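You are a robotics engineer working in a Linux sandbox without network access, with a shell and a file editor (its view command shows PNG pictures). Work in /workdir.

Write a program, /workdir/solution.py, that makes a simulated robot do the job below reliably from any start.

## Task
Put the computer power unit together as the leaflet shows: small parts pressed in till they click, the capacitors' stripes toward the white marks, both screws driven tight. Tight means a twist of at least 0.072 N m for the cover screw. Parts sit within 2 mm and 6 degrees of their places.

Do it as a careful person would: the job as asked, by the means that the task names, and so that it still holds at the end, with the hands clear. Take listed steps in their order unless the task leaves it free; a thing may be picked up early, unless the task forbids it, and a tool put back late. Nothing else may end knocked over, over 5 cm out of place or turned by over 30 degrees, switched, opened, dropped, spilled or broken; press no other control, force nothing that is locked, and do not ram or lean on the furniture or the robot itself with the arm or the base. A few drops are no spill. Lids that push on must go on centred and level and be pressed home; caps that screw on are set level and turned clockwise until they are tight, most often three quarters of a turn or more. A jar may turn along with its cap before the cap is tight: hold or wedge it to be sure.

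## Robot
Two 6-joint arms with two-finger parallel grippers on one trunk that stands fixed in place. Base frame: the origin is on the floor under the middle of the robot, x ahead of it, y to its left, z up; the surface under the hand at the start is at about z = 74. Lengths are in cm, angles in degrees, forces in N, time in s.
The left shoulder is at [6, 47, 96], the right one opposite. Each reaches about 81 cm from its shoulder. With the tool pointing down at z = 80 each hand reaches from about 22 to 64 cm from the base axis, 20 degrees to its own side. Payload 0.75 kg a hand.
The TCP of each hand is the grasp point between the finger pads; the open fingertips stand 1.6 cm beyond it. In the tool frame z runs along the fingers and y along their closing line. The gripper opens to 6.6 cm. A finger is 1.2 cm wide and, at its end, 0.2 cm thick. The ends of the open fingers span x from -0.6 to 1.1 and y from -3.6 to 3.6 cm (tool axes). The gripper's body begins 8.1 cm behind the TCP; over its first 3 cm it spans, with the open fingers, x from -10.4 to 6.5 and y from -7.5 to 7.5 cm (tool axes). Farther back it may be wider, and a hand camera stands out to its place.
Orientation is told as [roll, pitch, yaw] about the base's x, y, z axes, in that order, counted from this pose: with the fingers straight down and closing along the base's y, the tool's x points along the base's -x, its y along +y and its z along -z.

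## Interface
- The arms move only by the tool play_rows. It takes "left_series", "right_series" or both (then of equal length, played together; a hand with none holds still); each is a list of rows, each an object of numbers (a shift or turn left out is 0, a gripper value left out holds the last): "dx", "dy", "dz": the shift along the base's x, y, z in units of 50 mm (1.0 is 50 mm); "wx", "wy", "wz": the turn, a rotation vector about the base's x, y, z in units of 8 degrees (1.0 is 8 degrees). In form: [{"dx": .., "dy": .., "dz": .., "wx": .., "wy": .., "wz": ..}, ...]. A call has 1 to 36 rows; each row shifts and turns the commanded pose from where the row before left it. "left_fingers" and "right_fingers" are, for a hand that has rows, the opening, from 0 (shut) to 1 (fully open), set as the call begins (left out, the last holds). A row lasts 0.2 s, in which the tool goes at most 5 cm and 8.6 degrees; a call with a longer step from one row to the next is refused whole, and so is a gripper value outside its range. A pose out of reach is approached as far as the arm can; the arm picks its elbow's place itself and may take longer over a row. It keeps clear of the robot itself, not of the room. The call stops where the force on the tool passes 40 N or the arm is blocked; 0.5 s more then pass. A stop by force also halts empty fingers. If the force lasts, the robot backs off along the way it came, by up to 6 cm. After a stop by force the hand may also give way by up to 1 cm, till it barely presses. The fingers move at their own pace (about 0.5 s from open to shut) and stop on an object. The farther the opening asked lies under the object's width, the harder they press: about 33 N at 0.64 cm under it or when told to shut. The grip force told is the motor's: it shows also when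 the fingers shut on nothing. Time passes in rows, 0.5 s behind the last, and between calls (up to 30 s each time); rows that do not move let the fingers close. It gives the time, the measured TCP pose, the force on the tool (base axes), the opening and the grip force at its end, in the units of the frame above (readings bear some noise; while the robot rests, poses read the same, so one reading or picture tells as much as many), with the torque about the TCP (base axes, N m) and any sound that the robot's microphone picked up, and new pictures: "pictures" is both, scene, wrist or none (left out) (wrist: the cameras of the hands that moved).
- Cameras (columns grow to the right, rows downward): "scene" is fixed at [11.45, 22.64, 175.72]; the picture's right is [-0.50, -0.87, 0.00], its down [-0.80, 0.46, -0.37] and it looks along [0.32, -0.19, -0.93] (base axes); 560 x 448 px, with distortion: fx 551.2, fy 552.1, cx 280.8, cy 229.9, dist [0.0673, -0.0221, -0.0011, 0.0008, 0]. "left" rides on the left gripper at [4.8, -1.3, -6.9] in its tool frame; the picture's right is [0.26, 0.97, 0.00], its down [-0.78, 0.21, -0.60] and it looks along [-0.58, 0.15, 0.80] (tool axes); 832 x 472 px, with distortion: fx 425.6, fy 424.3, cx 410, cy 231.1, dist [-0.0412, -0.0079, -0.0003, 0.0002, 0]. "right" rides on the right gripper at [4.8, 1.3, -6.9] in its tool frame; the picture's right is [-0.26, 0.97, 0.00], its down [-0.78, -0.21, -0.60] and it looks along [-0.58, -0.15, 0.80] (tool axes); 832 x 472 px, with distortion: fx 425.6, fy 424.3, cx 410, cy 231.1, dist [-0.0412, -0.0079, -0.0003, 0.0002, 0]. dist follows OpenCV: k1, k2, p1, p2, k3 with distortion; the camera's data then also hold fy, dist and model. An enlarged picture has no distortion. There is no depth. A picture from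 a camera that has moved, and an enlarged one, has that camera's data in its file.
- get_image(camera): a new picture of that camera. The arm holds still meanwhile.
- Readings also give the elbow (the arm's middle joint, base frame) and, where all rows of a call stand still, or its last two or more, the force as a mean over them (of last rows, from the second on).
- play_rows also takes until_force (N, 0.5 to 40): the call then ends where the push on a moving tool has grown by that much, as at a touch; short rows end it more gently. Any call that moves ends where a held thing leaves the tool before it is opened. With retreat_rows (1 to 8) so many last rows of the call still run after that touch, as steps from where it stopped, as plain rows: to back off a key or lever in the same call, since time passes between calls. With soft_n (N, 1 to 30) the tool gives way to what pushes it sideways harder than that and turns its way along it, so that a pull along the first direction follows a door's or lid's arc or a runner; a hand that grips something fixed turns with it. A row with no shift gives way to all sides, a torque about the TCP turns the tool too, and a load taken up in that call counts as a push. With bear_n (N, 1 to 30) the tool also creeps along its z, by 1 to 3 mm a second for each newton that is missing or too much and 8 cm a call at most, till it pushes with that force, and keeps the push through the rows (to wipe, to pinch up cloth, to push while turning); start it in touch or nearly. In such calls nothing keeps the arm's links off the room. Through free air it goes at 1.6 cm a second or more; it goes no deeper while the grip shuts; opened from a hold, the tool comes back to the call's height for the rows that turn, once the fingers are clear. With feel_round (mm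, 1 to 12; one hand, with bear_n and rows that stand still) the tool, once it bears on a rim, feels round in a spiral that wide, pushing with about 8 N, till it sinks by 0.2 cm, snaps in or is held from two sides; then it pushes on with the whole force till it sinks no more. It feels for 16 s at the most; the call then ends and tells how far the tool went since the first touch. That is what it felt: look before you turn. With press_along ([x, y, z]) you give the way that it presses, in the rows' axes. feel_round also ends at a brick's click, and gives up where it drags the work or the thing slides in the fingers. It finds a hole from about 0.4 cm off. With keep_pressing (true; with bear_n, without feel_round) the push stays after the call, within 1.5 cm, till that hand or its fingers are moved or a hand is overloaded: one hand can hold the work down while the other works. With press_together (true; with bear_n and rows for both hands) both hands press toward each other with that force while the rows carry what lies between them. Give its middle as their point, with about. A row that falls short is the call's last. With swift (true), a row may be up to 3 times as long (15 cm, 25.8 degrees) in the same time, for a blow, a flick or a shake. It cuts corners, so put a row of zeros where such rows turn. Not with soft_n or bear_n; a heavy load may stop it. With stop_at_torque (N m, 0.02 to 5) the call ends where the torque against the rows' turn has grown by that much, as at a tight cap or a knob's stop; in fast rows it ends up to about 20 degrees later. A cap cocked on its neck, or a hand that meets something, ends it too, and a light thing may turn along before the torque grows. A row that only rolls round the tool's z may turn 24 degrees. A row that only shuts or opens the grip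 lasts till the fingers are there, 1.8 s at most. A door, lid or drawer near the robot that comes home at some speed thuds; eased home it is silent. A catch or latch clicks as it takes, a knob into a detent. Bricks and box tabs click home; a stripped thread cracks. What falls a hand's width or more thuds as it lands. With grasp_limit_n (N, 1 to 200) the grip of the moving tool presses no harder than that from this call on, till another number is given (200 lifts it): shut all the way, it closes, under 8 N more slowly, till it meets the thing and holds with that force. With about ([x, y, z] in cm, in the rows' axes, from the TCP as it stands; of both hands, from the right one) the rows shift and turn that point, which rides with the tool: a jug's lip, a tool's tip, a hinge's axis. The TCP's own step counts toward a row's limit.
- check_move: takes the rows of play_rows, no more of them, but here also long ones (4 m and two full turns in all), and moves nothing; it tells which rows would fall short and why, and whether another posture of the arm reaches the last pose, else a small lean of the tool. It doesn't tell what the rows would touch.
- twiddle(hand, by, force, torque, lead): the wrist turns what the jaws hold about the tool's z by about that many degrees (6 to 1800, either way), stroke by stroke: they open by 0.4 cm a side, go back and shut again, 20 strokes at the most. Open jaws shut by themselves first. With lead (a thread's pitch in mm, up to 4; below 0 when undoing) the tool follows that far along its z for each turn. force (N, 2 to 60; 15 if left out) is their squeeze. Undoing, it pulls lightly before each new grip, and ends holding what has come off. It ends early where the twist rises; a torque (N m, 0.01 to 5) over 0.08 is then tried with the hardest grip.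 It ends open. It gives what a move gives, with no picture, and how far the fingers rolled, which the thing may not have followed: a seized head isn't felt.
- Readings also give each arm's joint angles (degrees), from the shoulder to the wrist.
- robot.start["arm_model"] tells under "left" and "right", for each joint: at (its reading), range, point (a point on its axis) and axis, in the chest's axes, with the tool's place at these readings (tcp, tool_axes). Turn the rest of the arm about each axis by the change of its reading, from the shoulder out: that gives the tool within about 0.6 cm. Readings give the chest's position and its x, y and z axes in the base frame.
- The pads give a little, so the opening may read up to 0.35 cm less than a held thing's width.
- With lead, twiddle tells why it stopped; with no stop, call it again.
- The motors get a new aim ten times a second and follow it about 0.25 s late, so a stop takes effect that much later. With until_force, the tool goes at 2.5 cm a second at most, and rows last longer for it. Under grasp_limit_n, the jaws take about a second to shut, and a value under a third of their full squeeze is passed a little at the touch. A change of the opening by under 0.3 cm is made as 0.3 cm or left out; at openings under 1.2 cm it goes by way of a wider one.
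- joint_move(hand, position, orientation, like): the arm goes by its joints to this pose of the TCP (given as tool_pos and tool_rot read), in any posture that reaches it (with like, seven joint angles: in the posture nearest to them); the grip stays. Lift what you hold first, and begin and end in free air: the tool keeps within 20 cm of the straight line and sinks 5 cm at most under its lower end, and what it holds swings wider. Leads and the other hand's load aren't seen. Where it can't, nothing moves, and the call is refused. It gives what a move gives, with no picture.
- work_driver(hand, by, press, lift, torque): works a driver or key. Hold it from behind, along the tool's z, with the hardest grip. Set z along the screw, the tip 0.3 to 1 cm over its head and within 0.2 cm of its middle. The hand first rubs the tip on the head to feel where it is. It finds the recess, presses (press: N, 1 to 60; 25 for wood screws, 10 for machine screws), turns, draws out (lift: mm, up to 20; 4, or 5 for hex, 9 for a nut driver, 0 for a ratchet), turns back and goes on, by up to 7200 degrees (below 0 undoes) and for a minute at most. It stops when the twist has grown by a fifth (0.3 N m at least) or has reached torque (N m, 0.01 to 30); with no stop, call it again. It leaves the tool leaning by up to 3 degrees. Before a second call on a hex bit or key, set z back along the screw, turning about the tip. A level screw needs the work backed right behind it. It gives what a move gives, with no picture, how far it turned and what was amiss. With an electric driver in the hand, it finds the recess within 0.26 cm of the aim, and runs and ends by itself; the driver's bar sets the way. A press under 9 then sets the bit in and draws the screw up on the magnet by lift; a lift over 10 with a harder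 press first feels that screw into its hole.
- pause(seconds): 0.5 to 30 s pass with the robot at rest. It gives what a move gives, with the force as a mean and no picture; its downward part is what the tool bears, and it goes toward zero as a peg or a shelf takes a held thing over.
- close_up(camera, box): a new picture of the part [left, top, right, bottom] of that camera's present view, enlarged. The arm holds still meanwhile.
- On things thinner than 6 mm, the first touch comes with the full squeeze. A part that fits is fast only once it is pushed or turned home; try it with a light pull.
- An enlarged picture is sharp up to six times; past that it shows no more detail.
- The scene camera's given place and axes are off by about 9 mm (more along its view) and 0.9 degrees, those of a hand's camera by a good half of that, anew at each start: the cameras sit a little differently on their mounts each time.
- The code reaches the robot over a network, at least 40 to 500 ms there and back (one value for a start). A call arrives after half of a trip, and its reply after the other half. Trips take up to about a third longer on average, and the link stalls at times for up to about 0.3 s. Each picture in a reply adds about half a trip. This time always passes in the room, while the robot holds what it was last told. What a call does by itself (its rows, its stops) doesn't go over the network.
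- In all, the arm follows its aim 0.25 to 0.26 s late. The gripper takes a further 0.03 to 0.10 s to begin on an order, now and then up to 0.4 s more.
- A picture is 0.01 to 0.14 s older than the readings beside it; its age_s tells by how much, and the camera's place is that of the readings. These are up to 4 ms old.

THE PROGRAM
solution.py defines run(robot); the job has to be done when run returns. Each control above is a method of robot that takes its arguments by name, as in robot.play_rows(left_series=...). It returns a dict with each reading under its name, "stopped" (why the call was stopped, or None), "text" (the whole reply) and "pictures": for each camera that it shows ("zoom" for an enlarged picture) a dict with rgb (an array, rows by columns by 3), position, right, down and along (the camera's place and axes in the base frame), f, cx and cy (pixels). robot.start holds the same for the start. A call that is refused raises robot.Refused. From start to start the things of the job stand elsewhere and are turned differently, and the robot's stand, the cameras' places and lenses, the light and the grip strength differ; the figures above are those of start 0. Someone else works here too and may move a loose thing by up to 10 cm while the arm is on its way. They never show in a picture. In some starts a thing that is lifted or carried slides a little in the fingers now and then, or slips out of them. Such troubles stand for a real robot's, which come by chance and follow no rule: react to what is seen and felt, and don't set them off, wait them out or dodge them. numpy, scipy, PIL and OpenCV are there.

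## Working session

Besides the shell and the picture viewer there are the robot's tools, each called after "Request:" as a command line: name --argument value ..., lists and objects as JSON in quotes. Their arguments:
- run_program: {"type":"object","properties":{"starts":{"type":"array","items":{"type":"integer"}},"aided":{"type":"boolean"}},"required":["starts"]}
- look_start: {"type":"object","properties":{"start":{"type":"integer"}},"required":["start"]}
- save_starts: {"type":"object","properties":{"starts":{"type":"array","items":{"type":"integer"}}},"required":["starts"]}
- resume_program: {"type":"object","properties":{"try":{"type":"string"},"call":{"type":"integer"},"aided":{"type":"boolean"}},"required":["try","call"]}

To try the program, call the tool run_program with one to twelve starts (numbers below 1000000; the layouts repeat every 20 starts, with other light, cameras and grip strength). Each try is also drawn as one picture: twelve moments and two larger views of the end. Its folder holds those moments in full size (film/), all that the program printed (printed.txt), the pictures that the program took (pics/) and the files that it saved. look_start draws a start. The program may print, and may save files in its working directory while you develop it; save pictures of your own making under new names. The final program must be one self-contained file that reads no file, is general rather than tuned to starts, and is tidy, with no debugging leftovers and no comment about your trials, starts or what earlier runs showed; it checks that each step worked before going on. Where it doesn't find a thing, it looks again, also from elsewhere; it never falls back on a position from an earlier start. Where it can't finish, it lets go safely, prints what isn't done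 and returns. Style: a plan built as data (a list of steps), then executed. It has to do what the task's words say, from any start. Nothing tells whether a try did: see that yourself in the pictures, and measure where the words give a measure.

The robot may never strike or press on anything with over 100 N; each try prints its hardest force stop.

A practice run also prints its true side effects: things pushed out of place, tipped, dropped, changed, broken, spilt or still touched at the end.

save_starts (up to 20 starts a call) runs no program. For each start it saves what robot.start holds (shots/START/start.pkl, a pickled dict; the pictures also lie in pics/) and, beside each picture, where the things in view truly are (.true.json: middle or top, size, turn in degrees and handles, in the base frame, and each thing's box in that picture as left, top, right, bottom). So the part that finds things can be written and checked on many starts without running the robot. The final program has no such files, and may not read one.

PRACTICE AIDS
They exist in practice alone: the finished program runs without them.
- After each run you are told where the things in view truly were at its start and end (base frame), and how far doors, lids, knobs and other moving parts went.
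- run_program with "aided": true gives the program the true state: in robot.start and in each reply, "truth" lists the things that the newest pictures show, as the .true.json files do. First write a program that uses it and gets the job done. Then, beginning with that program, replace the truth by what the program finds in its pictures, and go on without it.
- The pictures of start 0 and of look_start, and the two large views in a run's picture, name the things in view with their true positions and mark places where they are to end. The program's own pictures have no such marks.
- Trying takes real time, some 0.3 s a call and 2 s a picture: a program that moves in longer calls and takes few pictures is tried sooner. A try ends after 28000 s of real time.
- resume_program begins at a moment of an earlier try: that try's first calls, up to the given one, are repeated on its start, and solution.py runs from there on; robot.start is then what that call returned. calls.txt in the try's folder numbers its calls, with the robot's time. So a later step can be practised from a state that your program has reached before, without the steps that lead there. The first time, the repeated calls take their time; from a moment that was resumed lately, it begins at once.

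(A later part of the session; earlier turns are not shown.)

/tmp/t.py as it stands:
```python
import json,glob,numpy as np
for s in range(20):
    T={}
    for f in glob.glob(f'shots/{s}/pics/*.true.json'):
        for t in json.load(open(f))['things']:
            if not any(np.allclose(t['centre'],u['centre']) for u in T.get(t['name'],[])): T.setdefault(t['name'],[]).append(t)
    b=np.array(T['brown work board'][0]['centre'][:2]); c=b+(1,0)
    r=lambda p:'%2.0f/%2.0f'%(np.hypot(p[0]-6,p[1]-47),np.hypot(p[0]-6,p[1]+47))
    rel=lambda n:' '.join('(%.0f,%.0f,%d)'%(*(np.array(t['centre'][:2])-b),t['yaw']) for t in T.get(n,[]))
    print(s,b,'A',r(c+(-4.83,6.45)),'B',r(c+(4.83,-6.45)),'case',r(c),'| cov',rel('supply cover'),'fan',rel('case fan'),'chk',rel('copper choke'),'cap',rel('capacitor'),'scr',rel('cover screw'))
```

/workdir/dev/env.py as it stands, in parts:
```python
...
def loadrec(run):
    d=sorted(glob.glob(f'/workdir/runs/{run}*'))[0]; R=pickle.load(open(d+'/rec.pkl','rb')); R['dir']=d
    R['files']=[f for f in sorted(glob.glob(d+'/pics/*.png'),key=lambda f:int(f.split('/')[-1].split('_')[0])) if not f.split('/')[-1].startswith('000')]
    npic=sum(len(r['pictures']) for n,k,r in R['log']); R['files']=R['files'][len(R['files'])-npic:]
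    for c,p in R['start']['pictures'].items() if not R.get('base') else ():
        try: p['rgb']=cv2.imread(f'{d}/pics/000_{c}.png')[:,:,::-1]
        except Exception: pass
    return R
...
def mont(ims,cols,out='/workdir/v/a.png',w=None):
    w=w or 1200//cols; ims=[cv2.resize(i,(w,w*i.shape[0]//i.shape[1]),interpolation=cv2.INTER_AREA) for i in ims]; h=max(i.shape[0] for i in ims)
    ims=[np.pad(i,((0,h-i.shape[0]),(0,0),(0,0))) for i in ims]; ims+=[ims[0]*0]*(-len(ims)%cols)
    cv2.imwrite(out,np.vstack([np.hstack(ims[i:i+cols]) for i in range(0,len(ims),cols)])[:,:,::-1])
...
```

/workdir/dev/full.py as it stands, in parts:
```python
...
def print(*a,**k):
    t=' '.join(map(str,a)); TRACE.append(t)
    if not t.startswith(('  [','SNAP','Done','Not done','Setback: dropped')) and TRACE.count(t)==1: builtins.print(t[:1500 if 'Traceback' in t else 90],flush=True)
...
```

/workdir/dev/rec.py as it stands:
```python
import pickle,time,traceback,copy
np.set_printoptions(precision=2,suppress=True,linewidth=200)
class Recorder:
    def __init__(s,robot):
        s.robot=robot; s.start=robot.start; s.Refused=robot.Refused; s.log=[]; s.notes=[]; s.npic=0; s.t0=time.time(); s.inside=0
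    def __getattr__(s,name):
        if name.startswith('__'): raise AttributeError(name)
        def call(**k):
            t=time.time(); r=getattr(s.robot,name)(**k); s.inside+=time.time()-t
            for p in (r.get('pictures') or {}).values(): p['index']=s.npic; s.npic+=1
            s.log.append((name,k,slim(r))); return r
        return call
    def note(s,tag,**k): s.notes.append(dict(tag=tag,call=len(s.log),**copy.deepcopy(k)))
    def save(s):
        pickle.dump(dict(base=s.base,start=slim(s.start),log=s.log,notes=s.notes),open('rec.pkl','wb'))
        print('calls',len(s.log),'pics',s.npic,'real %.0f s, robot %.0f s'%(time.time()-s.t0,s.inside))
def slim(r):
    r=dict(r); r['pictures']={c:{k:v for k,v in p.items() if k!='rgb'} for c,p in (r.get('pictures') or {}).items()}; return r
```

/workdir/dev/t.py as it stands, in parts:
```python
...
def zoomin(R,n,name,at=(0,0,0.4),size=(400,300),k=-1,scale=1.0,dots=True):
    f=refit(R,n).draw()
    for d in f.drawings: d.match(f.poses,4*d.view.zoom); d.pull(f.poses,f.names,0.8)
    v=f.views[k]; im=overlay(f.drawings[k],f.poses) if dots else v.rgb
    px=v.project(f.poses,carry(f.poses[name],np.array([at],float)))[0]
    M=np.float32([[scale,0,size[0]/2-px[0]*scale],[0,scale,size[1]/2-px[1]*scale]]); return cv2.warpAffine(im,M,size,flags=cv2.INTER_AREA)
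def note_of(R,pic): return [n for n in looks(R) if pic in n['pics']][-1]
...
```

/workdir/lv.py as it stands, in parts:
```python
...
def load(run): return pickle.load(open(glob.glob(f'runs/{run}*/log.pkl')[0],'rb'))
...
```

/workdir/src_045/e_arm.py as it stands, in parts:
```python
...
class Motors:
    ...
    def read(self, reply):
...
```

```bash
cd /workdir && sed -n 600,668p runs/045_start34/trace.txt | cut -c1-220; cat src/c_models.py | sed -n 1,178p | cut -c1-200 | grep -n "def \|^[A-Z]" | head -60
```

```text
  [1177 t2194] pressed clicked 0
  [1181 t2199] look rwz reg 0.77/989 cover 0.73/702 (0.00 0.13 0.86|1 -0 179) pic 325
  [1181 t2199] sits_right True (0.00 0.13 0.86|1 -0 179)
SNAP s10 call 1181
Done: put on the cover.
  [1183 t2207] travel right (-3.12 -16.08 19.82|72 -133 -1) q [ 51  36  63  14 108  -3] cpu 0.1
  [1184 t2207] look rw reg 0.79/344 pic 326
  [1185 t2207] look rz reg 0.91/68 screw 1 0.79/49 (-5.60 -15.60 0.12|74 15 19) pic 327
  [1188 t2235] PLAN screw 1 right lean 38>37 w0.9 final True to (-3.79 6.56 8.00|-0 0 135) cpu 25
  [1190 t2245] travel right (-3.68 -17.18 5.77|-128 85 43) q [  41   26  117   61   42 -119] cpu 0.1
  [1192 t2245] look rwz reg 0.74/808 screw 1 0.82/60 (-5.60 -15.59 0.25|75 15 18) pic 329
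  [1194 t2250] trim left [ 0.07  0.04 -0.3  -0.39  0.01 -0.26]
  [1195 t2250] look rz reg 0.78/97 screw 1 0.79/43 (-5.60 -15.60 0.26|75 15 18) pic 330
  [1199 t2257] trim left [-0.03  0.03  0.17  0.18  0.25  0.53]
  [1201 t2260] trim left [ 0.    0.03  0.01 -0.19  0.53  0.33]
  [1204 t2265] look rz reg 0.68/65 screw 1 0.88/40 (-5.69 -15.62 3.14|76 15 18) ray [-0.17  0.89 -0.42] pic 331
  [1204 t2265] picked screw 1 opening 0.78
  [1206 t2277] travel right (-4.70 5.54 12.93|-145 -61 -51) q [  75   38   76  -31   35 -127] cpu 0.1
  [1208 t2277] look rwz reg 0.80/669 screw 1 0.89/34 (-4.89 6.50 10.83|0 1 135) ray [ 0.03  0.27 -0.96] pic 333
  [1210 t2282] trim left [ 0.06 -0.01  0.23  0.09 -0.41 -0.  ]
  [1211 t2282] look rz reg 0.82/421 screw 1 0.87/19 (-4.94 6.47 8.66|0 1 135) ray [ 0.04  0.27 -0.96] pic 334
  [1218 t2293] trim left [-0.04 -0.    0.01 -0.01 -0.49  0.34]
  [1223 t2300] touch left [-0.21 -0.08 -0.75  0.22 -0.28  0.39] F [-1.8 -6.4  8.6]
  [1224 t2300] look rz reg 0.83/423 screw 1 0.89/19 (-4.67 6.50 8.39|-0 1 135) ray [ 0.04  0.27 -0.96] pic 335
  [1227 t2305] trim left [ 0.05 -0.08  0.18 -0.28 -0.57  0.26]
  [1228 t2305] look rz reg 0.83/383 screw 1 0.88/19 (-4.90 6.56 8.64|1 1 135) ray [ 0.04  0.28 -0.96] pic 336
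  [1233 t2312] trim left [ 0.03  0.01 -0.1   0.11  0.06 -0.08]
  [1238 t2320] touch left [-0.03 -0.24 -1.01 -0.34  0.18 -0.1 ] F [-2.3 -7.9  9.1]
  [1239 t2320] look rz reg 0.82/341 screw 1 0.88/18 (-4.84 6.74 8.61|-0 1 135) ray [ 0.06  0.29 -0.96] pic 337
  [1242 t2324] trim left [-0.    0.07 -0.05  0.02  0.27  0.22]
  [1243 t2324] look rz reg 0.83/310 screw 1 0.90/17 (-4.83 6.52 9.09|-1 1 135) ray [ 0.07  0.28 -0.96] pic 338
  [1247 t2330] trim left [ 0.02  0.02 -0.09 -0.57  0.5  -0.08]
  [1253 t2339] touch left [-0.03 -0.01 -0.83 -0.35  0.02  0.38] F [-1.6 -4.3  7.3]
  [1254 t2339] look rz reg 0.81/400 screw 1 0.88/16 (-4.82 6.49 8.42|-0 0 135) ray [ 0.06  0.29 -0.96] pic 339
  [1260 t2348] trim left [-0.01  0.02  0.06 -0.6  -0.24  0.49]
  [1261 t2348] look rz reg 0.82/399 screw 1 0.90/19 (-4.85 6.31 8.78|0 1 135) ray [ 0.06  0.29 -0.95] pic 340
  [1263 t2352] trim left [-0.05  0.   -0.04 -0.27 -0.34  0.1 ]
  [1270 t2362] touch left [-0.01  0.23 -0.47 -0.66 -1.2   1.55] F [-1.6 -1.7  8.4]
  [1271 t2362] look rz reg 0.81/464 screw 1 0.90/16 (-4.84 6.27 8.04|1 1 134) ray [ 0.05  0.3  -0.95] pic 341
  [1272 t2363] pressed clicked 0
  [1273 t2365] PLAY right True: heard: thud
  [1276 t2368] look rwz reg 0.79/968 screw 1 0.30/37 (-4.75 6.48 7.65|-0 1 135) pic 343
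  [1278 t2372] travel right (-6.77 3.71 22.47|-146 -77 -57) q [  78   30   71  -31   53 -142] cpu 0.1
  [1280 t2372] look rwz reg 0.79/1232 screw 1 0.35/37 (-4.74 6.52 7.63|-0 1 135) pic 345
  [1280 t2372] FORGET screw 1
Setback: the screw 1 is not where it was.
  [1283 t2378] travel right (-4.98 6.36 20.44|153 82 43) q [  76   48   40  -21   75 -157] cpu 0.1
  [1285 t2378] look rwz reg 0.84/1433 pic 347
  [1287 t2384] travel right (-5.17 1.77 19.56|-159 55 -24) q [ 74  44  46 -15  82 -65] cpu 0.1
  [1289 t2384] look rwz reg 0.85/1885 pic 349
  [1289 t2384] fallen screw 1 True (-8.09 3.23 0.00|64 35 -30) up [ 0.18 -0.93  0.31] cpu 10
  [1291 t2399] travel right (-9.37 2.89 19.59|161 53 41) q [  81   43   50  -26   80 -130] cpu 0.1
  [1292 t2399] look rw reg 0.84/555 pic 350
  [1293 t2399] look rz reg 0.91/797 screw 1 0.83/52 (-9.09 3.29 -0.00|65 37 -33) pic 351
Setback: no hand can take the screw 1.
  [1295 t2406] travel right (-9.43 3.02 19.53|161 54 41) q [  81   43   49  -26   81 -131] cpu 0.1
  [1296 t2406] look rw reg 0.84/549 pic 352
  [1297 t2406] look rz reg 0.92/800 screw 1 0.83/52 (-9.07 3.28 -0.00|65 40 -37) pic 353
Setback: no hand can take the screw 1.
  [1299 t2412] travel right (-9.37 3.27 19.64|161 54 42) q [  81   43   49  -26   80 -131] cpu 0.1
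  [1300 t2412] look rw reg 0.84/537 pic 354
  [1301 t2412] look rz reg 0.92/797 screw 1 0.85/57 (-9.08 3.29 -0.01|65 40 -37) pic 355
Setback: no hand can take the screw 1.
  [1303 t2419] travel right (-9.36 3.05 19.68|161 53 41) q [  81   43   49  -26   81 -131] cpu 0.1
  [1304 t2419] look rw reg 0.84/541 pic 356
  [1305 t2419] look rz reg 0.92/804 screw 1 0.82/56 (-9.07 3.29 -0.02|66 40 -37) pic 357
Setback: no hand can take the screw 1.
SKIPPED screw 1 no hand can take the screw 1
SNAP s11 call 1305
6:BOARD_HOLES = [(-5.61, 4.05), (-5.61, -4.05), (1.83, 4.05), (5.61, -4.05)]
7:BOARD_SEAT = (0, 0.64, 1.08)
8:RINGS = [(4.35, 2.67), (4.35, -0.84)]
9:CHOKE_SOCKET = (-0.57, 2.96)
10:CARD_SLOT = (-3.38, -0.93)
11:FUSE_CLIPS = (-5.29, 1.37)
12:SCREW_HOLE = (-4.83, 6.47)
13:SPARE_RINGS = [(-5.99, 13.96), (-5.99, 19.97)]
14:SPARE_SOCKET = (-6.0, 26.5)
15:SCREW_STANDS = [(-9.01, -13.51), (-9.01, -18.51)]
16:DRIVER_STAND = (-9.03, -31.04)
17:FAN_SLOT = (-2.2, -5.99)
20:def flared_ring(at, foot, top, height, paint):
25:def tray(at, levels, paint):
35:def leaf(half_width, levels, paint):
41:def mirrored(solids):
45:def bench_solids():
70:def case_solids():
88:def board_solids():
113:def fuse_solids():
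119:def choke_solids():
125:def card_solids():
133:def capacitor_solids():
140:def fan_solids():
146:def cover_solids():
155:def screw_solids():
160:def driver_solids():
168:def finger_solids():
176:def knuckle_solids():
```

```bash
cd /workdir && cat dev/t.py | head -150; cat dev/fall.py
```

```text
exec(open('/workdir/dev/off.py').read())
exec(open('/workdir/dev/rec.py').read()); exec(open('/workdir/dev/hooks.py').read())
def scene_at(run,name):
    R=loadrec(run); n=[n for n in R['notes'] if n['tag']=='snap' and n['name']==name][-1]
    rep=[r for c,k,r in R['log'][:n['call']] if 'left_tool_pos' in r][-1]
    return restore(Fake({'start':rep}),n['state'])
class Frozen(Scene):
    def __init__(s,note):
        s.P=note['poses']; s.arms={k:None for k in SIDES}; s.hold=None
        s.beliefs={n:Belief(n,p,inverse(s.P[p])@s.P[n],spread_of(.1,.1,.1,2,2,2)) for n,p in note['parents'].items()}
    def pose_of(s,n): return s.P[n] if n in SIDES else Scene.pose_of(s,n)
def view_of(R,note,k=0): return View(picof(R,note['pics'][k]),note['side'],note['mount'],finger_bodies(note['side'],note['gape'],True))
def crop(v,poses,p,r=3.0,size=200):
    px=v.project(poses,np.array([p],float))[0]; d=norm(v.camera(poses)[:3,3]-p); h=max(int(r*v.f/d),4)
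    M=np.float32([[size/2/h,0,size/2-px[0]*size/2/h],[0,size/2/h,size/2-px[1]*size/2/h]]); return cv2.warpAffine(v.rgb,M,(size,size),flags=cv2.INTER_CUBIC)
def all_pics(R): return [q for n,k,r in R['log'] for q in r['pictures'].values()]
def zooms_after(R,note):
    """enlarged pictures taken right after a look, from the same place"""
    out=[]; 
    for n,k,r in R['log'][note['call']:]:
        if n!='close_up': break
        out.append(View(picof(R,r['pictures']['zoom']),note['side'],note['mount'],finger_bodies(note['side'],note['gape'],True)))
    return out
def short(T): return '(%.2f %.2f %.2f|%.0f %.0f %.0f)'%(*T[:3,3],*turn_vector(T))
def zoomin(R,n,name,at=(0,0,0.4),size=(400,300),k=-1,scale=1.0,dots=True):
    f=refit(R,n).draw()
    for d in f.drawings: d.match(f.poses,4*d.view.zoom); d.pull(f.poses,f.names,0.8)
    v=f.views[k]; im=overlay(f.drawings[k],f.poses) if dots else v.rgb
    px=v.project(f.poses,carry(f.poses[name],np.array([at],float)))[0]
    M=np.float32([[scale,0,size[0]/2-px[0]*scale],[0,scale,size[1]/2-px[1]*scale]]); return cv2.warpAffine(im,M,size,flags=cv2.INTER_AREA)
def note_of(R,pic): return [n for n in looks(R) if pic in n['pics']][-1]
def scene_after(run,snap,pic):
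    """the scene of a snapshot, with poses and readings as of a later look"""
    R=loadrec(run); S=scene_at(run,snap); n=note_of(R,pic); P=n['poses']
    rep=[r for c,k,r in R['log'][:n['call']] if 'left_tool_pos' in r][-1]
    for a in S.arms.values():
        a.read(rep); a.stand=P[a.side]@inverse(a.tool())@a.ends()[0]; a.errors[:6]=0
    S.beliefs={k:Belief(k,p,inverse(P[p])@P[k],spread_of(.1,.1,.1,2,2,2)) for k,p in n['parents'].items()}
    return R,S
exec(open('/workdir/dev/t.py').read())
def trial(run,snap,pics,name,seen,taken):
    R,S=scene_after(run,snap,pics[-1]); views=[]
    for p in pics:
        n=note_of(R,p); views.append(view_of(R,n,-1).pinned(n['poses']))
    S.beliefs.pop(name,None); S.last_seen={name:seen}; S.taken_from={name:taken}; t=time.time()
    ok=spot_fallen(S,views,S.terrain(S.arms[n['side']]),name)
    print(run,pics,ok,'%.1fs'%(time.time()-t),ok and (short(S.pose_of(name)),S.pose_of(name)[:3,2],np.sqrt(np.diag(S.beliefs[name].spread))))
    return S
if __name__=='__main__':
    B=HELD_READY['board'][0]; sc=pose((5.8,-6.3,8))
    trial('044_start45','s1',[37,38],'board',shifted(B,2*Z),B);trial('044_start53','s1',[38,39],'board',shifted(B,2*Z),B)
    for p in ((242,246),(244,248),(246,248)): S=trial('044_start46','s10',p,'screw 1',sc,pose((-9,-13.5,0.1)))
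    for a in S.arms.values(): a.may_reach=lambda j:True; a.set_opening=lambda *x:None
    goals=pose(0.2*Z)@S.pose_of('cover')@free_seats(S,'screw 1',SCREW_FITTING)
    m=plan_move(S,'screw 1',goals,2.5); print(m and (m.arm.side,m.final,m.grasp.width,[math.degrees(math.acos(min(1,-(p@m.grasp.tool)[2,2]))) for p in (S.pose_of('screw 1'),m.target)]))
```

```bash
cd /workdir && export OMP_NUM_THREADS=1 OPENBLAS_NUM_THREADS=1 && sed -n 70,87p src/c_models.py && sed -n 146,159p src/c_models.py && cat > /tmp/a.py <<'E'
exec(open('/workdir/dev/t.py').read())
R=loadrec('045_start34')
ims=[]
for p in (334,335,337,339,340,341,343):
    n=note_of(R,p); ims.append(zoomin(R,n,'screw 1',size=(400,300),scale=1.0))
mont(ims,4)
E
rm -f v/a.png; python3 /tmp/a.py
```

```text
def case_solids():
    solids = box((-7.21, 7.21), (-7.3, 7.3), (0, 0.19), 'steel')
    outline = [(6.94, 0), (6.94, 7.72), (6.61, 8.31)]
    solids += twice(hull([(s * x, y, z) for x, z in outline for s in (-1, 1) for y in (7.29, 7.51)], 'steel'))
    solids += sheet_at((-6.52, 6.52), (-4.26, 5.53), 0.27, 'ivory')
    for x, y in BOARD_HOLES:
        peg = [(0.46, 0.32), (0.46, 0.92), (0.2, 0.92), (0.2, 1.52), (0.08, 1.87), (0, 1.87)]
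        solids += lathe(peg, 'white', (x, y + BOARD_SEAT[1], 0), 12)
    tab = placed(box((-0.9, 0.9), (-0.91, 0.82), (-0.200, 0), 'steel') + dot(0, 0, 0.01, 0.27, 'hole'), (0, 0, 8.29))
    solids += twice(placed(tab, (*SCREW_HOLE, 0)))
    guide = placed(leaf(1.38, [(4.11, 4.32, 0.14), (4.11, 4.32, 4.43), (4.2, 4.38, 4.92)], 'black'), (0, -0.01, 0))
    lip = leaf(0.53, [(1.44, 1.62, 0.23), (1.44, 1.62, 4.57), (1.5, 1.64, 4.97)], 'black')
    guide += placed(lip, (3.83, 0, 0), 90 * Z)
    solids += placed(guide + [(p * (-1, 1, 1), f[:, ::-1], c) for p, f, c in guide], (*FAN_SLOT, 0))
    solids += rounded_box((3.04, 6.2), (-7.75, -5.6), (2.04, 4.4), 0.19, 'black')
    return solids + box((3.84, 5.38), (-7.8, -7.53), (5.37, 6.38), 'red')


def cover_solids():
    solids = placed(box((-7.19, 7.19), (-7.81, 7.81), (-0.150, 0), 'slate') + twice(dot(*SCREW_HOLE, 0.01, 0.3, 'hole')), (0, 0, 7.76))
    side = box((7.09, 7.21), (-7.5, 7.5), (0, 7.700), 'slate')
    side += patch([(7.250, -5.03, 1.45), (7.250, 5.03, 1.45), (7.250, 5.03, 6.48), (7.250, -5.03, 6.48)], 'label')
    for y in np.linspace(-3.26, 3.26, 12):
        solids += sheet_at((-1.46, 1.46), (y - 0.130, y + 0.130), 9.26, 'slit')
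    return solids + twice(side) + rounded_box((-2.08, 2.08), (-4.16, 4.16), (7.600, 9.250), 0.150, 'slate')


def screw_solids():
    return lathe([(0, -0.06), (0.08, -0.06), (0.24, 0.08), (0.24, 1.18), (0.44, 1.18), (0.44, 1.46), (0.34, 1.56), (0, 1.56)],
                 'zinc')
```

View /workdir/v/a.png

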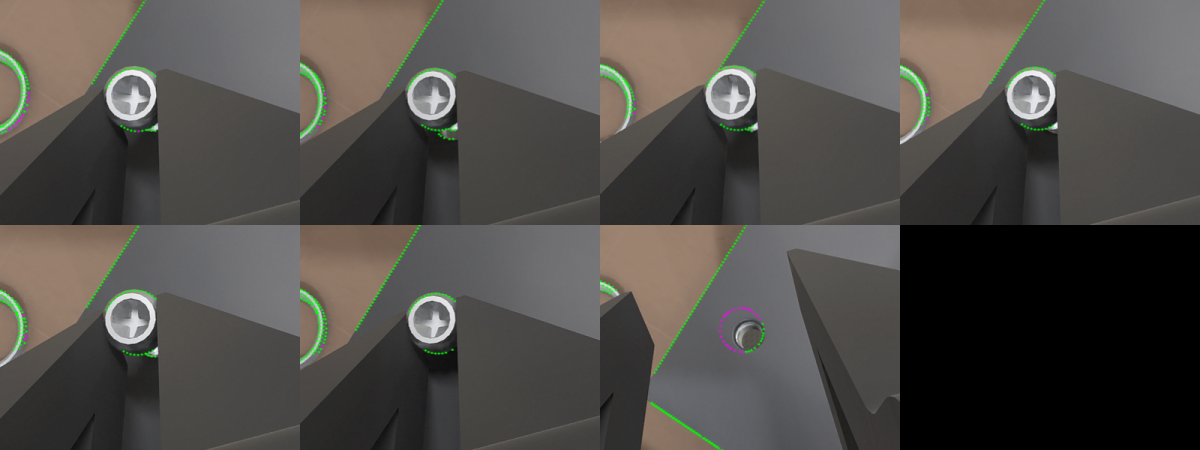

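```bash
cd /workdir && export OMP_NUM_THREADS=1 OPENBLAS_NUM_THREADS=1 && cat dev/drop.py && cat > /tmp/a.py <<'E'
exec(open('/workdir/dev/t.py').read())
R=loadrec('045_start34')
for i in range(1262,1275):
    n,k,r=R['log'][i]
    if 'right_tool_pos' in r: print(i+1,n,{a:(len(b) if isinstance(b,list) else b) for a,b in k.items()},r['right_tool_pos'],r['right_force'],r['right_gripper_width'],r['stopped'],[l for l in r.get('text','').split('\n') if 'heard' in l])
    else: print(i+1,n)
E
python3 /tmp/a.py | cut -c1-260
```

```text
DROPS={'board','fuse','choke','card','capacitor 1','fan','cover','screw 1'}
_pick=Hold.pick
def pick(H):
    _pick(H)
    if H.name in DROPS:
        DROPS.remove(H.name); a=H.arm; rnd=np.random.default_rng(int(abs(a.reply['time'])*100)); h=rnd.uniform(1.5,3.0)
        glide(a,shifted(a.tool(),(h-3)*Z)); a.set_opening(min(a.opening+0.8,6.6),3); glide(a,shifted(a.tool(),2*Z))
        print('  [drop] %s from %.1f'%(H.name,h)); raise Trouble('dropped the '+H.name)
Hold.pick=pick
_persist=persist
def persist(S,f,*a):
    try: _persist(S,f,*a)
    except Trouble as t:
        if not a or a[0] in('board','cover'): raise
        print('SKIPPED',a[0],t)
        if S.hold: S.hold.abandon()
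        if a[0] in TALL_PARTS: TALL_PARTS.remove(a[0])
PLAN=[(t,persist if f is _persist else f,*a) for t,f,*a in PLAN]
1263 play_rows {'right_series': 4} [28.1, 10.49, 85.73] [2.1, 8.1, -3.9] 0.78 None []
1264 play_rows {'right_series': 4} [28.15, 10.49, 85.68] [-1.2, -1.5, 3.3] 0.78 None []
1265 play_rows {'right_series': 4} [28.05, 10.46, 85.27] [0.8, 3.4, 4.4] 0.78 None []
1266 play_rows {'right_series': 4} [28.15, 10.44, 85.31] [0.3, -0.7, 3.4] 0.78 None []
1267 play_rows {'right_series': 4} [28.03, 10.41, 84.97] [-0.5, -3.6, 3.3] 0.78 None []
1268 play_rows {'right_series': 4} [28.04, 10.53, 84.99] [-0.1, 4.6, 1.6] 0.78 None []
1269 play_rows {'right_series': 4} [28.07, 10.4, 84.93] [-0.8, -3.9, 4.7] 0.78 None []
1270 play_rows {'right_series': 4} [28.09, 10.42, 84.92] [-1.6, -1.7, 8.4] 0.78 None []
1271 close_up
1272 play_rows {'right_series': 2} [28.1, 10.41, 84.93] [-2.8, -8.7, 1.8] 0.78 None []
1273 play_rows {'right_series': 4, 'right_fingers': 0.37029409994591134} [28.08, 10.48, 84.92] [-1.2, -6.5, 1.6] 2.48 None ['heard: thud']
1274 play_rows {'right_series': 11} [28.14, 10.41, 87.95] [0.0, -1.2, -6.6] 2.48 None []
1275 get_image
```

```bash
cd /workdir && python3 - <<'E'
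import json,glob
for s in range(20):
    f=glob.glob(f'shots/{s}/pics/*scene.true.json') or glob.glob(f'shots/{s}/**/*scene*.true.json',recursive=True)
    d=json.load(open(f[0]))
    d=d if isinstance(d,list) else d.get('things',d)
    if s==0: print([ (t.get('name')) for t in d])
    out=[]
    for t in d:
        if 'leaf' in t.get('name','') or 'work' in t.get('name',''): out.append({k:v for k,v in t.items() if k!='box'})
    print(s,out)
E
grep -n "choke" runs/045_start21/trace.txt | tail -12 | cut -c1-200; grep -n "thud" runs/045_start21/trace.txt | cut -c1-200
```

```text
['supply board', 'case fan', 'supply cover', 'ceramic fuse', 'copper choke', 'control card', 'capacitor', 'capacitor', 'cover screw', 'cover screw', 'cross screwdriver', 'steel supply case', 'brown work board', 'power unit leaflet']
0 [{'name': 'brown work board', 'centre': [42.5, 5.5, 78.3], 'size': [76.0, 30.0, 8.7], 'yaw': -90.0, 'tilt': 0, 'foot_top_z': [74.0, 82.7]}, {'name': 'power unit leaflet', 'centre': [72.1, 3.7, 87.3], 'size': [42.0, 19.3, 26.5], 'yaw': -86.0, 'tilt': 0, 'foot_top_z': [74.0, 100.5]}]
1 [{'name': 'brown work board', 'centre': [32.5, 10.5, 78.3], 'size': [76.0, 30.0, 8.7], 'yaw': -90.0, 'tilt': 0, 'foot_top_z': [74.0, 82.7]}, {'name': 'power unit leaflet', 'centre': [63.6, 7.0, 87.3], 'size': [42.0, 19.3, 26.5], 'yaw': -91.0, 'tilt': 0, 'foot_top_z': [74.0, 100.5]}]
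2 [{'name': 'brown work board', 'centre': [37.5, 0.5, 78.3], 'size': [76.0, 30.0, 8.7], 'yaw': -90.0, 'tilt': 0, 'foot_top_z': [74.0, 82.7]}]
3 [{'name': 'brown work board', 'centre': [42.5, 0.5, 78.3], 'size': [76.0, 30.0, 8.7], 'yaw': -90.0, 'tilt': 0, 'foot_top_z': [74.0, 82.7]}, {'name': 'power unit leaflet', 'centre': [71.0, -3.4, 87.3], 'size': [42.0, 19.3, 26.5], 'yaw': -86.0, 'tilt': 0, 'foot_top_z': [74.0, 100.5]}]
4 [{'name': 'brown work board', 'centre': [42.5, 5.5, 78.3], 'size': [76.0, 30.0, 8.7], 'yaw': -90.0, 'tilt': 0, 'foot_top_z': [74.0, 82.7]}, {'name': 'power unit leaflet', 'centre': [73.3, -0.9, 87.3], 'size': [42.0, 19.3, 26.5], 'yaw': -91.0, 'tilt': 0, 'foot_top_z': [74.0, 100.5]}]
5 [{'name': 'brown work board', 'centre': [47.5, 0.5, 78.3], 'size': [76.0, 30.0, 8.7], 'yaw': -90.0, 'tilt': 0, 'foot_top_z': [74.0, 82.7]}, {'name': 'power unit leaflet', 'centre': [77.6, 7.3, 87.3], 'size': [42.0, 19.3, 26.5], 'yaw': -86.0, 'tilt': 0, 'foot_top_z': [74.0, 100.5]}]
6 [{'name': 'brown work board', 'centre': [37.5, 0.5, 78.3], 'size': [76.0, 30.0, 8.7], 'yaw': -90.0, 'tilt': 0, 'foot_top_z': [74.0, 82.7]}, {'name': 'power unit leaflet', 'centre': [64.9, -9.3, 87.3], 'size': [42.0, 19.3, 26.5], 'yaw': -91.0, 'tilt': 0, 'foot_top_z': [74.0, 100.5]}]
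7 [{'name': 'brown work board', 'centre': [37.5, 0.5, 78.3], 'size': [76.0, 30.0, 8.7], 'yaw': -90.0, 'tilt': 0, 'foot_top_z': [74.0, 82.7]}, {'name': 'power unit leaflet', 'centre': [67.4, -0.4, 87.3], 'size': [42.0, 19.3, 26.5], 'yaw': -93.0, 'tilt': 0, 'foot_top_z': [74.0, 100.5]}]
8 [{'name': 'brown work board', 'centre': [47.5, 0.5, 78.3], 'size': [76.0, 30.0, 8.7], 'yaw': -90.0, 'tilt': 0, 'foot_top_z': [74.0, 82.7]}]
9 [{'name': 'brown work board', 'centre': [47.5, 0.5, 78.3], 'size': [76.0, 30.0, 8.7], 'yaw': -90.0, 'tilt': 0, 'foot_top_z': [74.0, 82.7]}, {'name': 'power unit leaflet', 'centre': [77.4, 8.5, 87.3], 'size': [42.0, 19.3, 26.5], 'yaw': -87.0, 'tilt': 0, 'foot_top_z': [74.0, 100.5]}]
10 [{'name': 'brown work board', 'centre': [42.5, 5.5, 78.3], 'size': [76.0, 30.0, 8.7], 'yaw': -90.0, 'tilt': 0, 'foot_top_z': [74.0, 82.7]}, {'name': 'power unit leaflet', 'centre': [72.3, 3.2, 87.3], 'size': [42.0, 19.3, 26.5], 'yaw': -91.0, 'tilt': 0, 'foot_top_z': [74.0, 100.5]}]
11 [{'name': 'brown work board', 'centre': [37.5, 10.5, 78.3], 'size': [76.0, 30.0, 8.7], 'yaw': -90.0, 'tilt': 0, 'foot_top_z': [74.0, 82.7]}, {'name': 'power unit leaflet', 'centre': [67.1, 13.3, 87.3], 'size': [42.0, 19.3, 26.5], 'yaw': -85.0, 'tilt': 0, 'foot_top_z': [74.0, 100.5]}]
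12 [{'name': 'brown work board', 'centre': [47.5, 0.5, 78.3], 'size': [76.0, 30.0, 8.7], 'yaw': -90.0, 'tilt': 0, 'foot_top_z': [74.0, 82.7]}, {'name': 'power unit leaflet', 'centre': [76.0, -11.0, 87.3], 'size': [42.0, 19.3, 26.5], 'yaw': -85.0, 'tilt': 0, 'foot_top_z': [74.0, 100.5]}]
13 [{'name': 'brown work board', 'centre': [37.5, 0.5, 78.3], 'size': [76.0, 30.0, 8.7], 'yaw': -90.0, 'tilt': 0, 'foot_top_z': [74.0, 82.7]}, {'name': 'power unit leaflet', 'centre': [68.6, 1.3, 87.3], 'size': [42.0, 19.3, 26.5], 'yaw': -96.0, 'tilt': 0, 'foot_top_z': [74.0, 100.5]}]
14 [{'name': 'brown work board', 'centre': [32.5, 5.5, 78.3], 'size': [76.0, 30.0, 8.7], 'yaw': -90.0, 'tilt': 0, 'foot_top_z': [74.0, 82.7]}, {'name': 'power unit leaflet', 'centre': [61.2, 6.4, 87.3], 'size': [42.0, 19.3, 26.5], 'yaw': -86.0, 'tilt': 0, 'foot_top_z': [74.0, 100.5]}]
15 [{'name': 'brown work board', 'centre': [42.5, 0.5, 78.3], 'size': [76.0, 30.0, 8.7], 'yaw': -90.0, 'tilt': 0, 'foot_top_z': [74.0, 82.7]}]
16 [{'name': 'brown work board', 'centre': [37.5, 5.5, 78.3], 'size': [76.0, 30.0, 8.7], 'yaw': -90.0, 'tilt': 0, 'foot_top_z': [74.0, 82.7]}, {'name': 'power unit leaflet', 'centre': [68.0, 7.4, 87.3], 'size': [42.0, 19.3, 26.5], 'yaw': -86.0, 'tilt': 0, 'foot_top_z': [74.0, 100.5]}]
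17 [{'name': 'brown work board', 'centre': [47.5, 0.5, 78.3], 'size': [76.0, 30.0, 8.7], 'yaw': -90.0, 'tilt': 0, 'foot_top_z': [74.0, 82.7]}]
18 [{'name': 'brown work board', 'centre': [47.5, 0.5, 78.3], 'size': [76.0, 30.0, 8.7], 'yaw': -90.0, 'tilt': 0, 'foot_top_z': [74.0, 82.7]}, {'name': 'power unit leaflet', 'centre': [75.7, -10.8, 87.3], 'size': [42.0, 19.3, 26.5], 'yaw': -94.0, 'tilt': 0, 'foot_top_z': [74.0, 100.5]}]
19 [{'name': 'brown work board', 'centre': [42.5, 0.5, 78.3], 'size': [76.0, 30.0, 8.7], 'yaw': -90.0, 'tilt': 0, 'foot_top_z': [74.0, 82.7]}, {'name': 'power unit leaflet', 'centre': [70.3, 7.0, 87.3], 'size': [42.0, 19.3, 26.5], 'yaw': -89.0, 'tilt': 0, 'foot_top_z': [74.0, 100.5]}]
234:  [453 t819] picked choke opening 2.56
237:  [455 t823] FORGET choke
242:  [463 t830] fallen choke False False up False cpu 9
305:Setback: the choke is not to be found.
310:  [574 t1044] fallen choke False False up False cpu 10
373:Setback: the choke is not to be found.
378:  [685 t1257] fallen choke False False up False cpu 9
441:Setback: the choke is not to be found.
446:  [796 t1466] fallen choke False False up False cpu 9
509:Setback: the choke is not to be found.
510:SKIPPED choke the choke is not to be found
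512:Done: press in the choke.
```

View /workdir/start0/pics/000_scene.png

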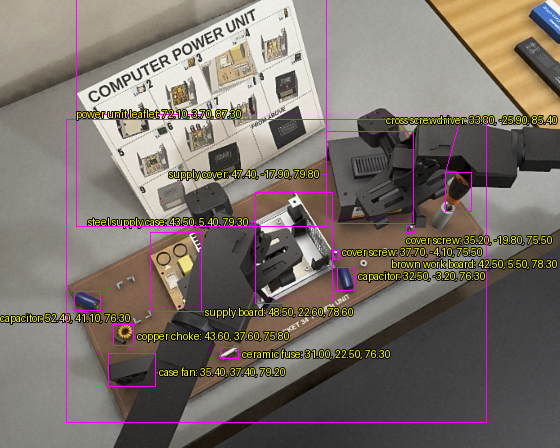

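```bash
cd /workdir && export OMP_NUM_THREADS=1 OPENBLAS_NUM_THREADS=1 && sed -n 113,139p src/c_models.py && sed -n 45,69p src/c_models.py && cat dev/ed.py && cat dev/mk.py && sed -n 1,200p dev/full.py | cut -c1-240
```

```text
def fuse_solids():
    end = post(0, 0, 0.32, (0.98, 1.71), 'steel', 16)
    solids = post(0, 0, 0.31, (-0.98, 0.98), 'ivory', 16) + end + placed(end, rotation=180 * X)
    return placed(solids, rotation=90 * X)


def choke_solids():
    angles = np.linspace(-np.pi, np.pi, 11)
    ring = lathe([(0.88 + 0.48 * np.cos(a), 0.53 * np.sin(a)) for a in angles], 'copper', sides=20)
    return box((-1.1, 1.1), (-0.71, 0.71), (0, 0.6), 'black') + placed(ring, (0, 0, 1.95), 90 * X)


def card_solids():
    solids = box((-0.09, 0.09), (-1.8, 1.8), (0.61, 4.63), 'green') + box((-0.09, 0.09), (-1.76, 1.76), (0, 0.61), 'brass')
    for y in (-0.8, 0.8):
        for z in (1.88, 3.7):
            solids += box((-0.26, 0.26), (y - 0.49, y + 0.49), (z - 0.39, z + 0.39), 'black')
    return solids


def capacitor_solids():
    profile = [(0, 0), (0.99, 0), (1.08, 0.1), (1.08, 3.89), (1.03, 3.99), (0, 3.99)]
    arc = [turn(angle * Z) @ -X for angle in np.linspace(-23.5, 23.5, 5)]
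    stripe = [radius * way + z * Z for way in arc for radius, z in ((1.110, 0.3), (1.110, 4.030), (0.76, 0.3), (0.76, 4.030))]
    return lathe(profile, 'blue', sides=32) + dot(0, 0, 4.01, 0.79, 'silver') + hull(stripe, 'grey')


def bench_solids():
    solids = box((-15, 15), (-38, 38), (-1.15, 0), 'brown')
    solids += twice(sheet_at((14.16, 14.25), (-36, 36), 0.01, 'line'))
    solids += twice(sheet_at((-13, 13), (37.15, 37.25), 0.01, 'line'))
    fence = box((7.37, 8.07), (-7.57, 7.57), (0, 0.54), 'grey')
    fence += box((-8.08, 8.08), (7.62, 8.32), (0, 0.47), 'grey')
    solids += placed(twice(fence), (1, 0, 0))
    solids += placed(twice(box((-4, 4), (2.24, 3.21), (0, 1.12), 'grey')), (6, 16.97, 0))
    for at in SPARE_RINGS:
        solids += flared_ring(at, (1.16, 1.35), (1.3, 1.43), 0.4, 'grey')
    solids += tray(SPARE_SOCKET, [(1.46, 1.07, 0), (1.47, 1.08, 0.68), (1.47, 1.08, 0.68), (1.22, 0.78, 0.22)], 'grey')
    bracket = box((4.07, 4.38), (0.52, 1.63), (0, 0.78), 'grey') + box((3.26, 4.38), (1.33, 1.63), (0, 0.78), 'grey')
    solids += placed(twice(bracket + mirrored(bracket)), (6.03, 27.99, 0))
    for at in SCREW_STANDS:
        solids += flared_ring(at, (0.22, 0.51), (0.22, 0.66), 0.64, 'grey')
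    solids += flared_ring(DRIVER_STAND, (0.59, 1.29), (0.76, 1.3), 7.54, 'grey')
    clip = twice(leaf(0.25, [(0.39, 0.52, 0), (0.39, 0.52, 1.11), (0.45, 0.55, 1.36)], 'steel'))
    stop = leaf(0.31, [(1.72, 1.82, 0), (1.72, 1.82, 1.24), (1.75, 1.85, 1.37)], 'steel')
    solids += placed(twice(placed(clip, (0, 1.3, 0)) + placed(stop, rotation=90 * Z)), (-11.49, 17, 0))
    wall = leaf(1.42, [(0.36, 0.59, 0), (0.36, 0.59, 1.88)], 'grey')
    stop = leaf(0.43, [(1.74, 1.97, 0), (1.74, 1.97, 0.75)], 'grey')
    floor = box((-0.4, 0.4), (-1.75, 1.75), (0, 0.28), 'label')
    return solids + placed(twice(wall + placed(stop, rotation=90 * Z)) + floor, (-11.51, 26.51, 0))


def sub(f,a,b,n=1):
    f='/workdir/'+f; s=open(f).read(); assert s.count(a)>=1,(f,a); open(f,'w').write(s.replace(a,b) if n==0 else s.replace(a,b,n))
def between(f,a,b,new):
    f='/workdir/'+f; s=open(f).read(); i=s.index(a); j=s.index(b,i) if b else len(s); open(f,'w').write(s[:i]+new+s[j:])
"""mk.py [RUN SNAP] [last]: traced build of solution.py; with RUN and SNAP (sK) it resumes after that plan step."""
import sys,pickle,glob,base64,zlib,subprocess
a=sys.argv[1:]; text=''; first=0; x=[p for p in a if p.endswith('.py')]; a=[p for p in a if p not in x]
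if len(a)>=2:
    run,name=a[:2]; a=a[2:]
    R=pickle.load(open(sorted(glob.glob(f'/workdir/runs/{run}*'))[0]+'/rec.pkl','rb'))
    n=[n for n in R['notes'] if n['tag']=='snap' and n['name']==name][-1]
    base=R.get('base',0)+n['call']; first=int(name[1:])+1 if name[1:].isdigit() else 0
    text='import base64,zlib\nSTATE=pickle.loads(zlib.decompress(base64.b64decode(%r)))\nRecorder.base=%d\n'%(base64.b64encode(zlib.compress(pickle.dumps(n['state']))),base)
    print('resume at call',base)
open('/workdir/dev/state.py','w').write(text+'FIRST,LAST=%d,%d\n'%(first,int(a[0]) if a else 99))
subprocess.run(['python3','build.py','dev/rec.py','dev/hooks.py','dev/state.py','dev/full.py',*x],cwd='/workdir')
def short(T): return '(%.2f %.2f %.2f|%.0f %.0f %.0f)'%(*T[:3,3],*turn_vector(T))
import builtins
TRACE=[]
def print(*a,**k):
    t=' '.join(map(str,a)); TRACE.append(t)
    if not t.startswith(('  [','SNAP','Done','Not done','Setback: dropped')) and TRACE.count(t)==1: builtins.print(t[:1500 if 'Traceback' in t else 90],flush=True)
def trace(robot):
    G=globals()
    def say(*a): print('  [%d t%.0f]'%(len(robot.log)+robot.base,next((r['time'] for n,k,r in reversed(robot.log) if 'time' in r),0)),*a,flush=True)
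    def wrap(owner,name,tell):
        old=owner[name] if isinstance(owner,dict) else getattr(owner,name)
        def new(*a,**k):
            t=time.process_time(); r=old(*a,**k); m=tell(r,time.process_time()-t,*a,**k)
            if m: say(m)
            return r
        owner.__setitem__(name,new) if isinstance(owner,dict) else setattr(owner,name,new)
    def look(fit,t,S,arm,around=None,wide=True,focus=None,enough=0):
        s='look %s%s reg %.2f/%d'%(arm.side[0],'w'*wide+'z'*(around is not None),*fit.support('world',*fit.riders('case')))
        if focus: s+=' %s %.2f/%d %s'%(focus,*fit.support(focus),short(inverse(S.pose_of('case'))@S.pose_of(focus)))
        if focus and S.hold and S.hold.name==focus: s+=' ray %s'%unit(S.pose_of(focus)[:3,3]-(arm.tool()@arm.mount)[:3,3])
        return s+' pic %s'%fit.views[-1].index
    wrap(Scene,'look',look)
    wrap(Scene,'forget',lambda r,t,S,n:'FORGET '+n)
    wrap(G,'spot_part',lambda r,t,S,a,v,n:r and 'spotted %s %s'%(n,short(S.pose_of(n))))
    wrap(G,'spot_fallen',lambda r,t,S,v,T,n:'fallen %s %s %s up %s cpu %.0f'%(n,r,r and short(S.pose_of(n)),r and S.pose_of(n)[:3,2],t))
    wrap(G,'plan_move',lambda m,t,S,n,*a:m and 'PLAN %s %s lean %.0f>%.0f w%.1f final %s to %s cpu %.0f'%(n,m.arm.side,*[math.degrees(math.acos(min(1,-(p@m.grasp.tool)[2,2]))) for p in (S.pose_of(n),m.target)],m.grasp.width,m.final,short(m.
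    wrap(G,'trim',lambda r,t,a,g,p,*x:'trim left %s'%tip_error(a,g,p))
    wrap(G,'lower',lambda r,t,a,g,p,*x:'lower left %s F %s'%(tip_error(a,g,p),a.force))
    wrap(G,'press',lambda r,t,a,p,m:'pressed clicked %d'%a.clicked)
    wrap(G,'touch_down',lambda r,t,a,g,p:'touch left %s F %s'%(tip_error(a,g,p),a.force))
    wrap(Motors,'ease',lambda r,t,a:'ease at %s F %s'%(a.tool()[:3,3],a.force))
    wrap(Hold,'pick',lambda r,t,H:'picked %s opening %.2f'%(H.name,H.arm.opening))
    wrap(G,'plan_fetch',lambda m,t,S,n:m and 'FETCH %s %s %s w%.1f span %.1f'%(n,m.arm.side,short(S.pose_of(n)@m.grasp.tool),m.grasp.width,m.grasp.span))
    wrap(G,'travel',lambda r,t,S,a,g,o=None:'travel %s %s q %s cpu %.1f'%(a.side,short(a.tool()),np.round(a.joints).astype(int),t))
    wrap(G,'examine',lambda r,t,S,n:'examined %s %s'%(n,short(S.pose_of(n))))
    wrap(G,'sits_right',lambda r,t,S,a,n,f:'sits_right %s %s'%(r,short(S.beliefs[n].mean)))
    wrap(G,'best_stroke',lambda r,t,*a:len(a[1])>8 and 'stroke %s'%(r,))
    wrap(G,'reckon_screw',lambda r,t,S,n,turned:'turned %.0f'%turned)
    wrap(Motors,'play',lambda r,t,a,*x,**k:(not r or 'heard' in a.reply['text']) and 'PLAY %s %s: %s'%(a.side,r,' | '.join(l for l in a.reply['text'].split('\n') if any(w in l for w in ('heard','stop','reach')))[:200]))
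    tw=Driver.twists
    def twists(D,c,first,span,force):
        got=[]
        try:
            for x in tw(D,c,first,span,force): got.append(x[1]); yield x
        finally: say('twists from',first,'F',force,np.array(got))
    Driver.twists=twists
    wrap(Driver,'stroke',lambda r,t,*a:'STROKE %s'%(r,))
    wrap(Driver,'seat',lambda r,t,D,head,angle:'seated %s'%(D.scene.pose_of('driver')[:3,3]-head()))
def run(robot):
    robot=Recorder(robot); instrument(robot); trace(robot)
    try:
        if 'STATE' in globals(): S=restore(robot,STATE); pass
        else: S=Scene(robot)
        def snapped(k,f):
            def g(S,*a):
                try: f(S,*a)
                except Exception as e:
                    if not isinstance(e,Trouble): print(traceback.format_exc()[-900:])
                    raise
                snapshot(S,'s%d'%k)
            return g
        carry_out(S,[(t,snapped(k,f),*a) for k,(t,f,*a) in enumerate(PLAN) if FIRST<=k<=LAST])
    except Exception: print(traceback.format_exc()[-1500:])
    robot.save(); open('trace.txt','w').write('\n'.join(TRACE)+'\n')
```

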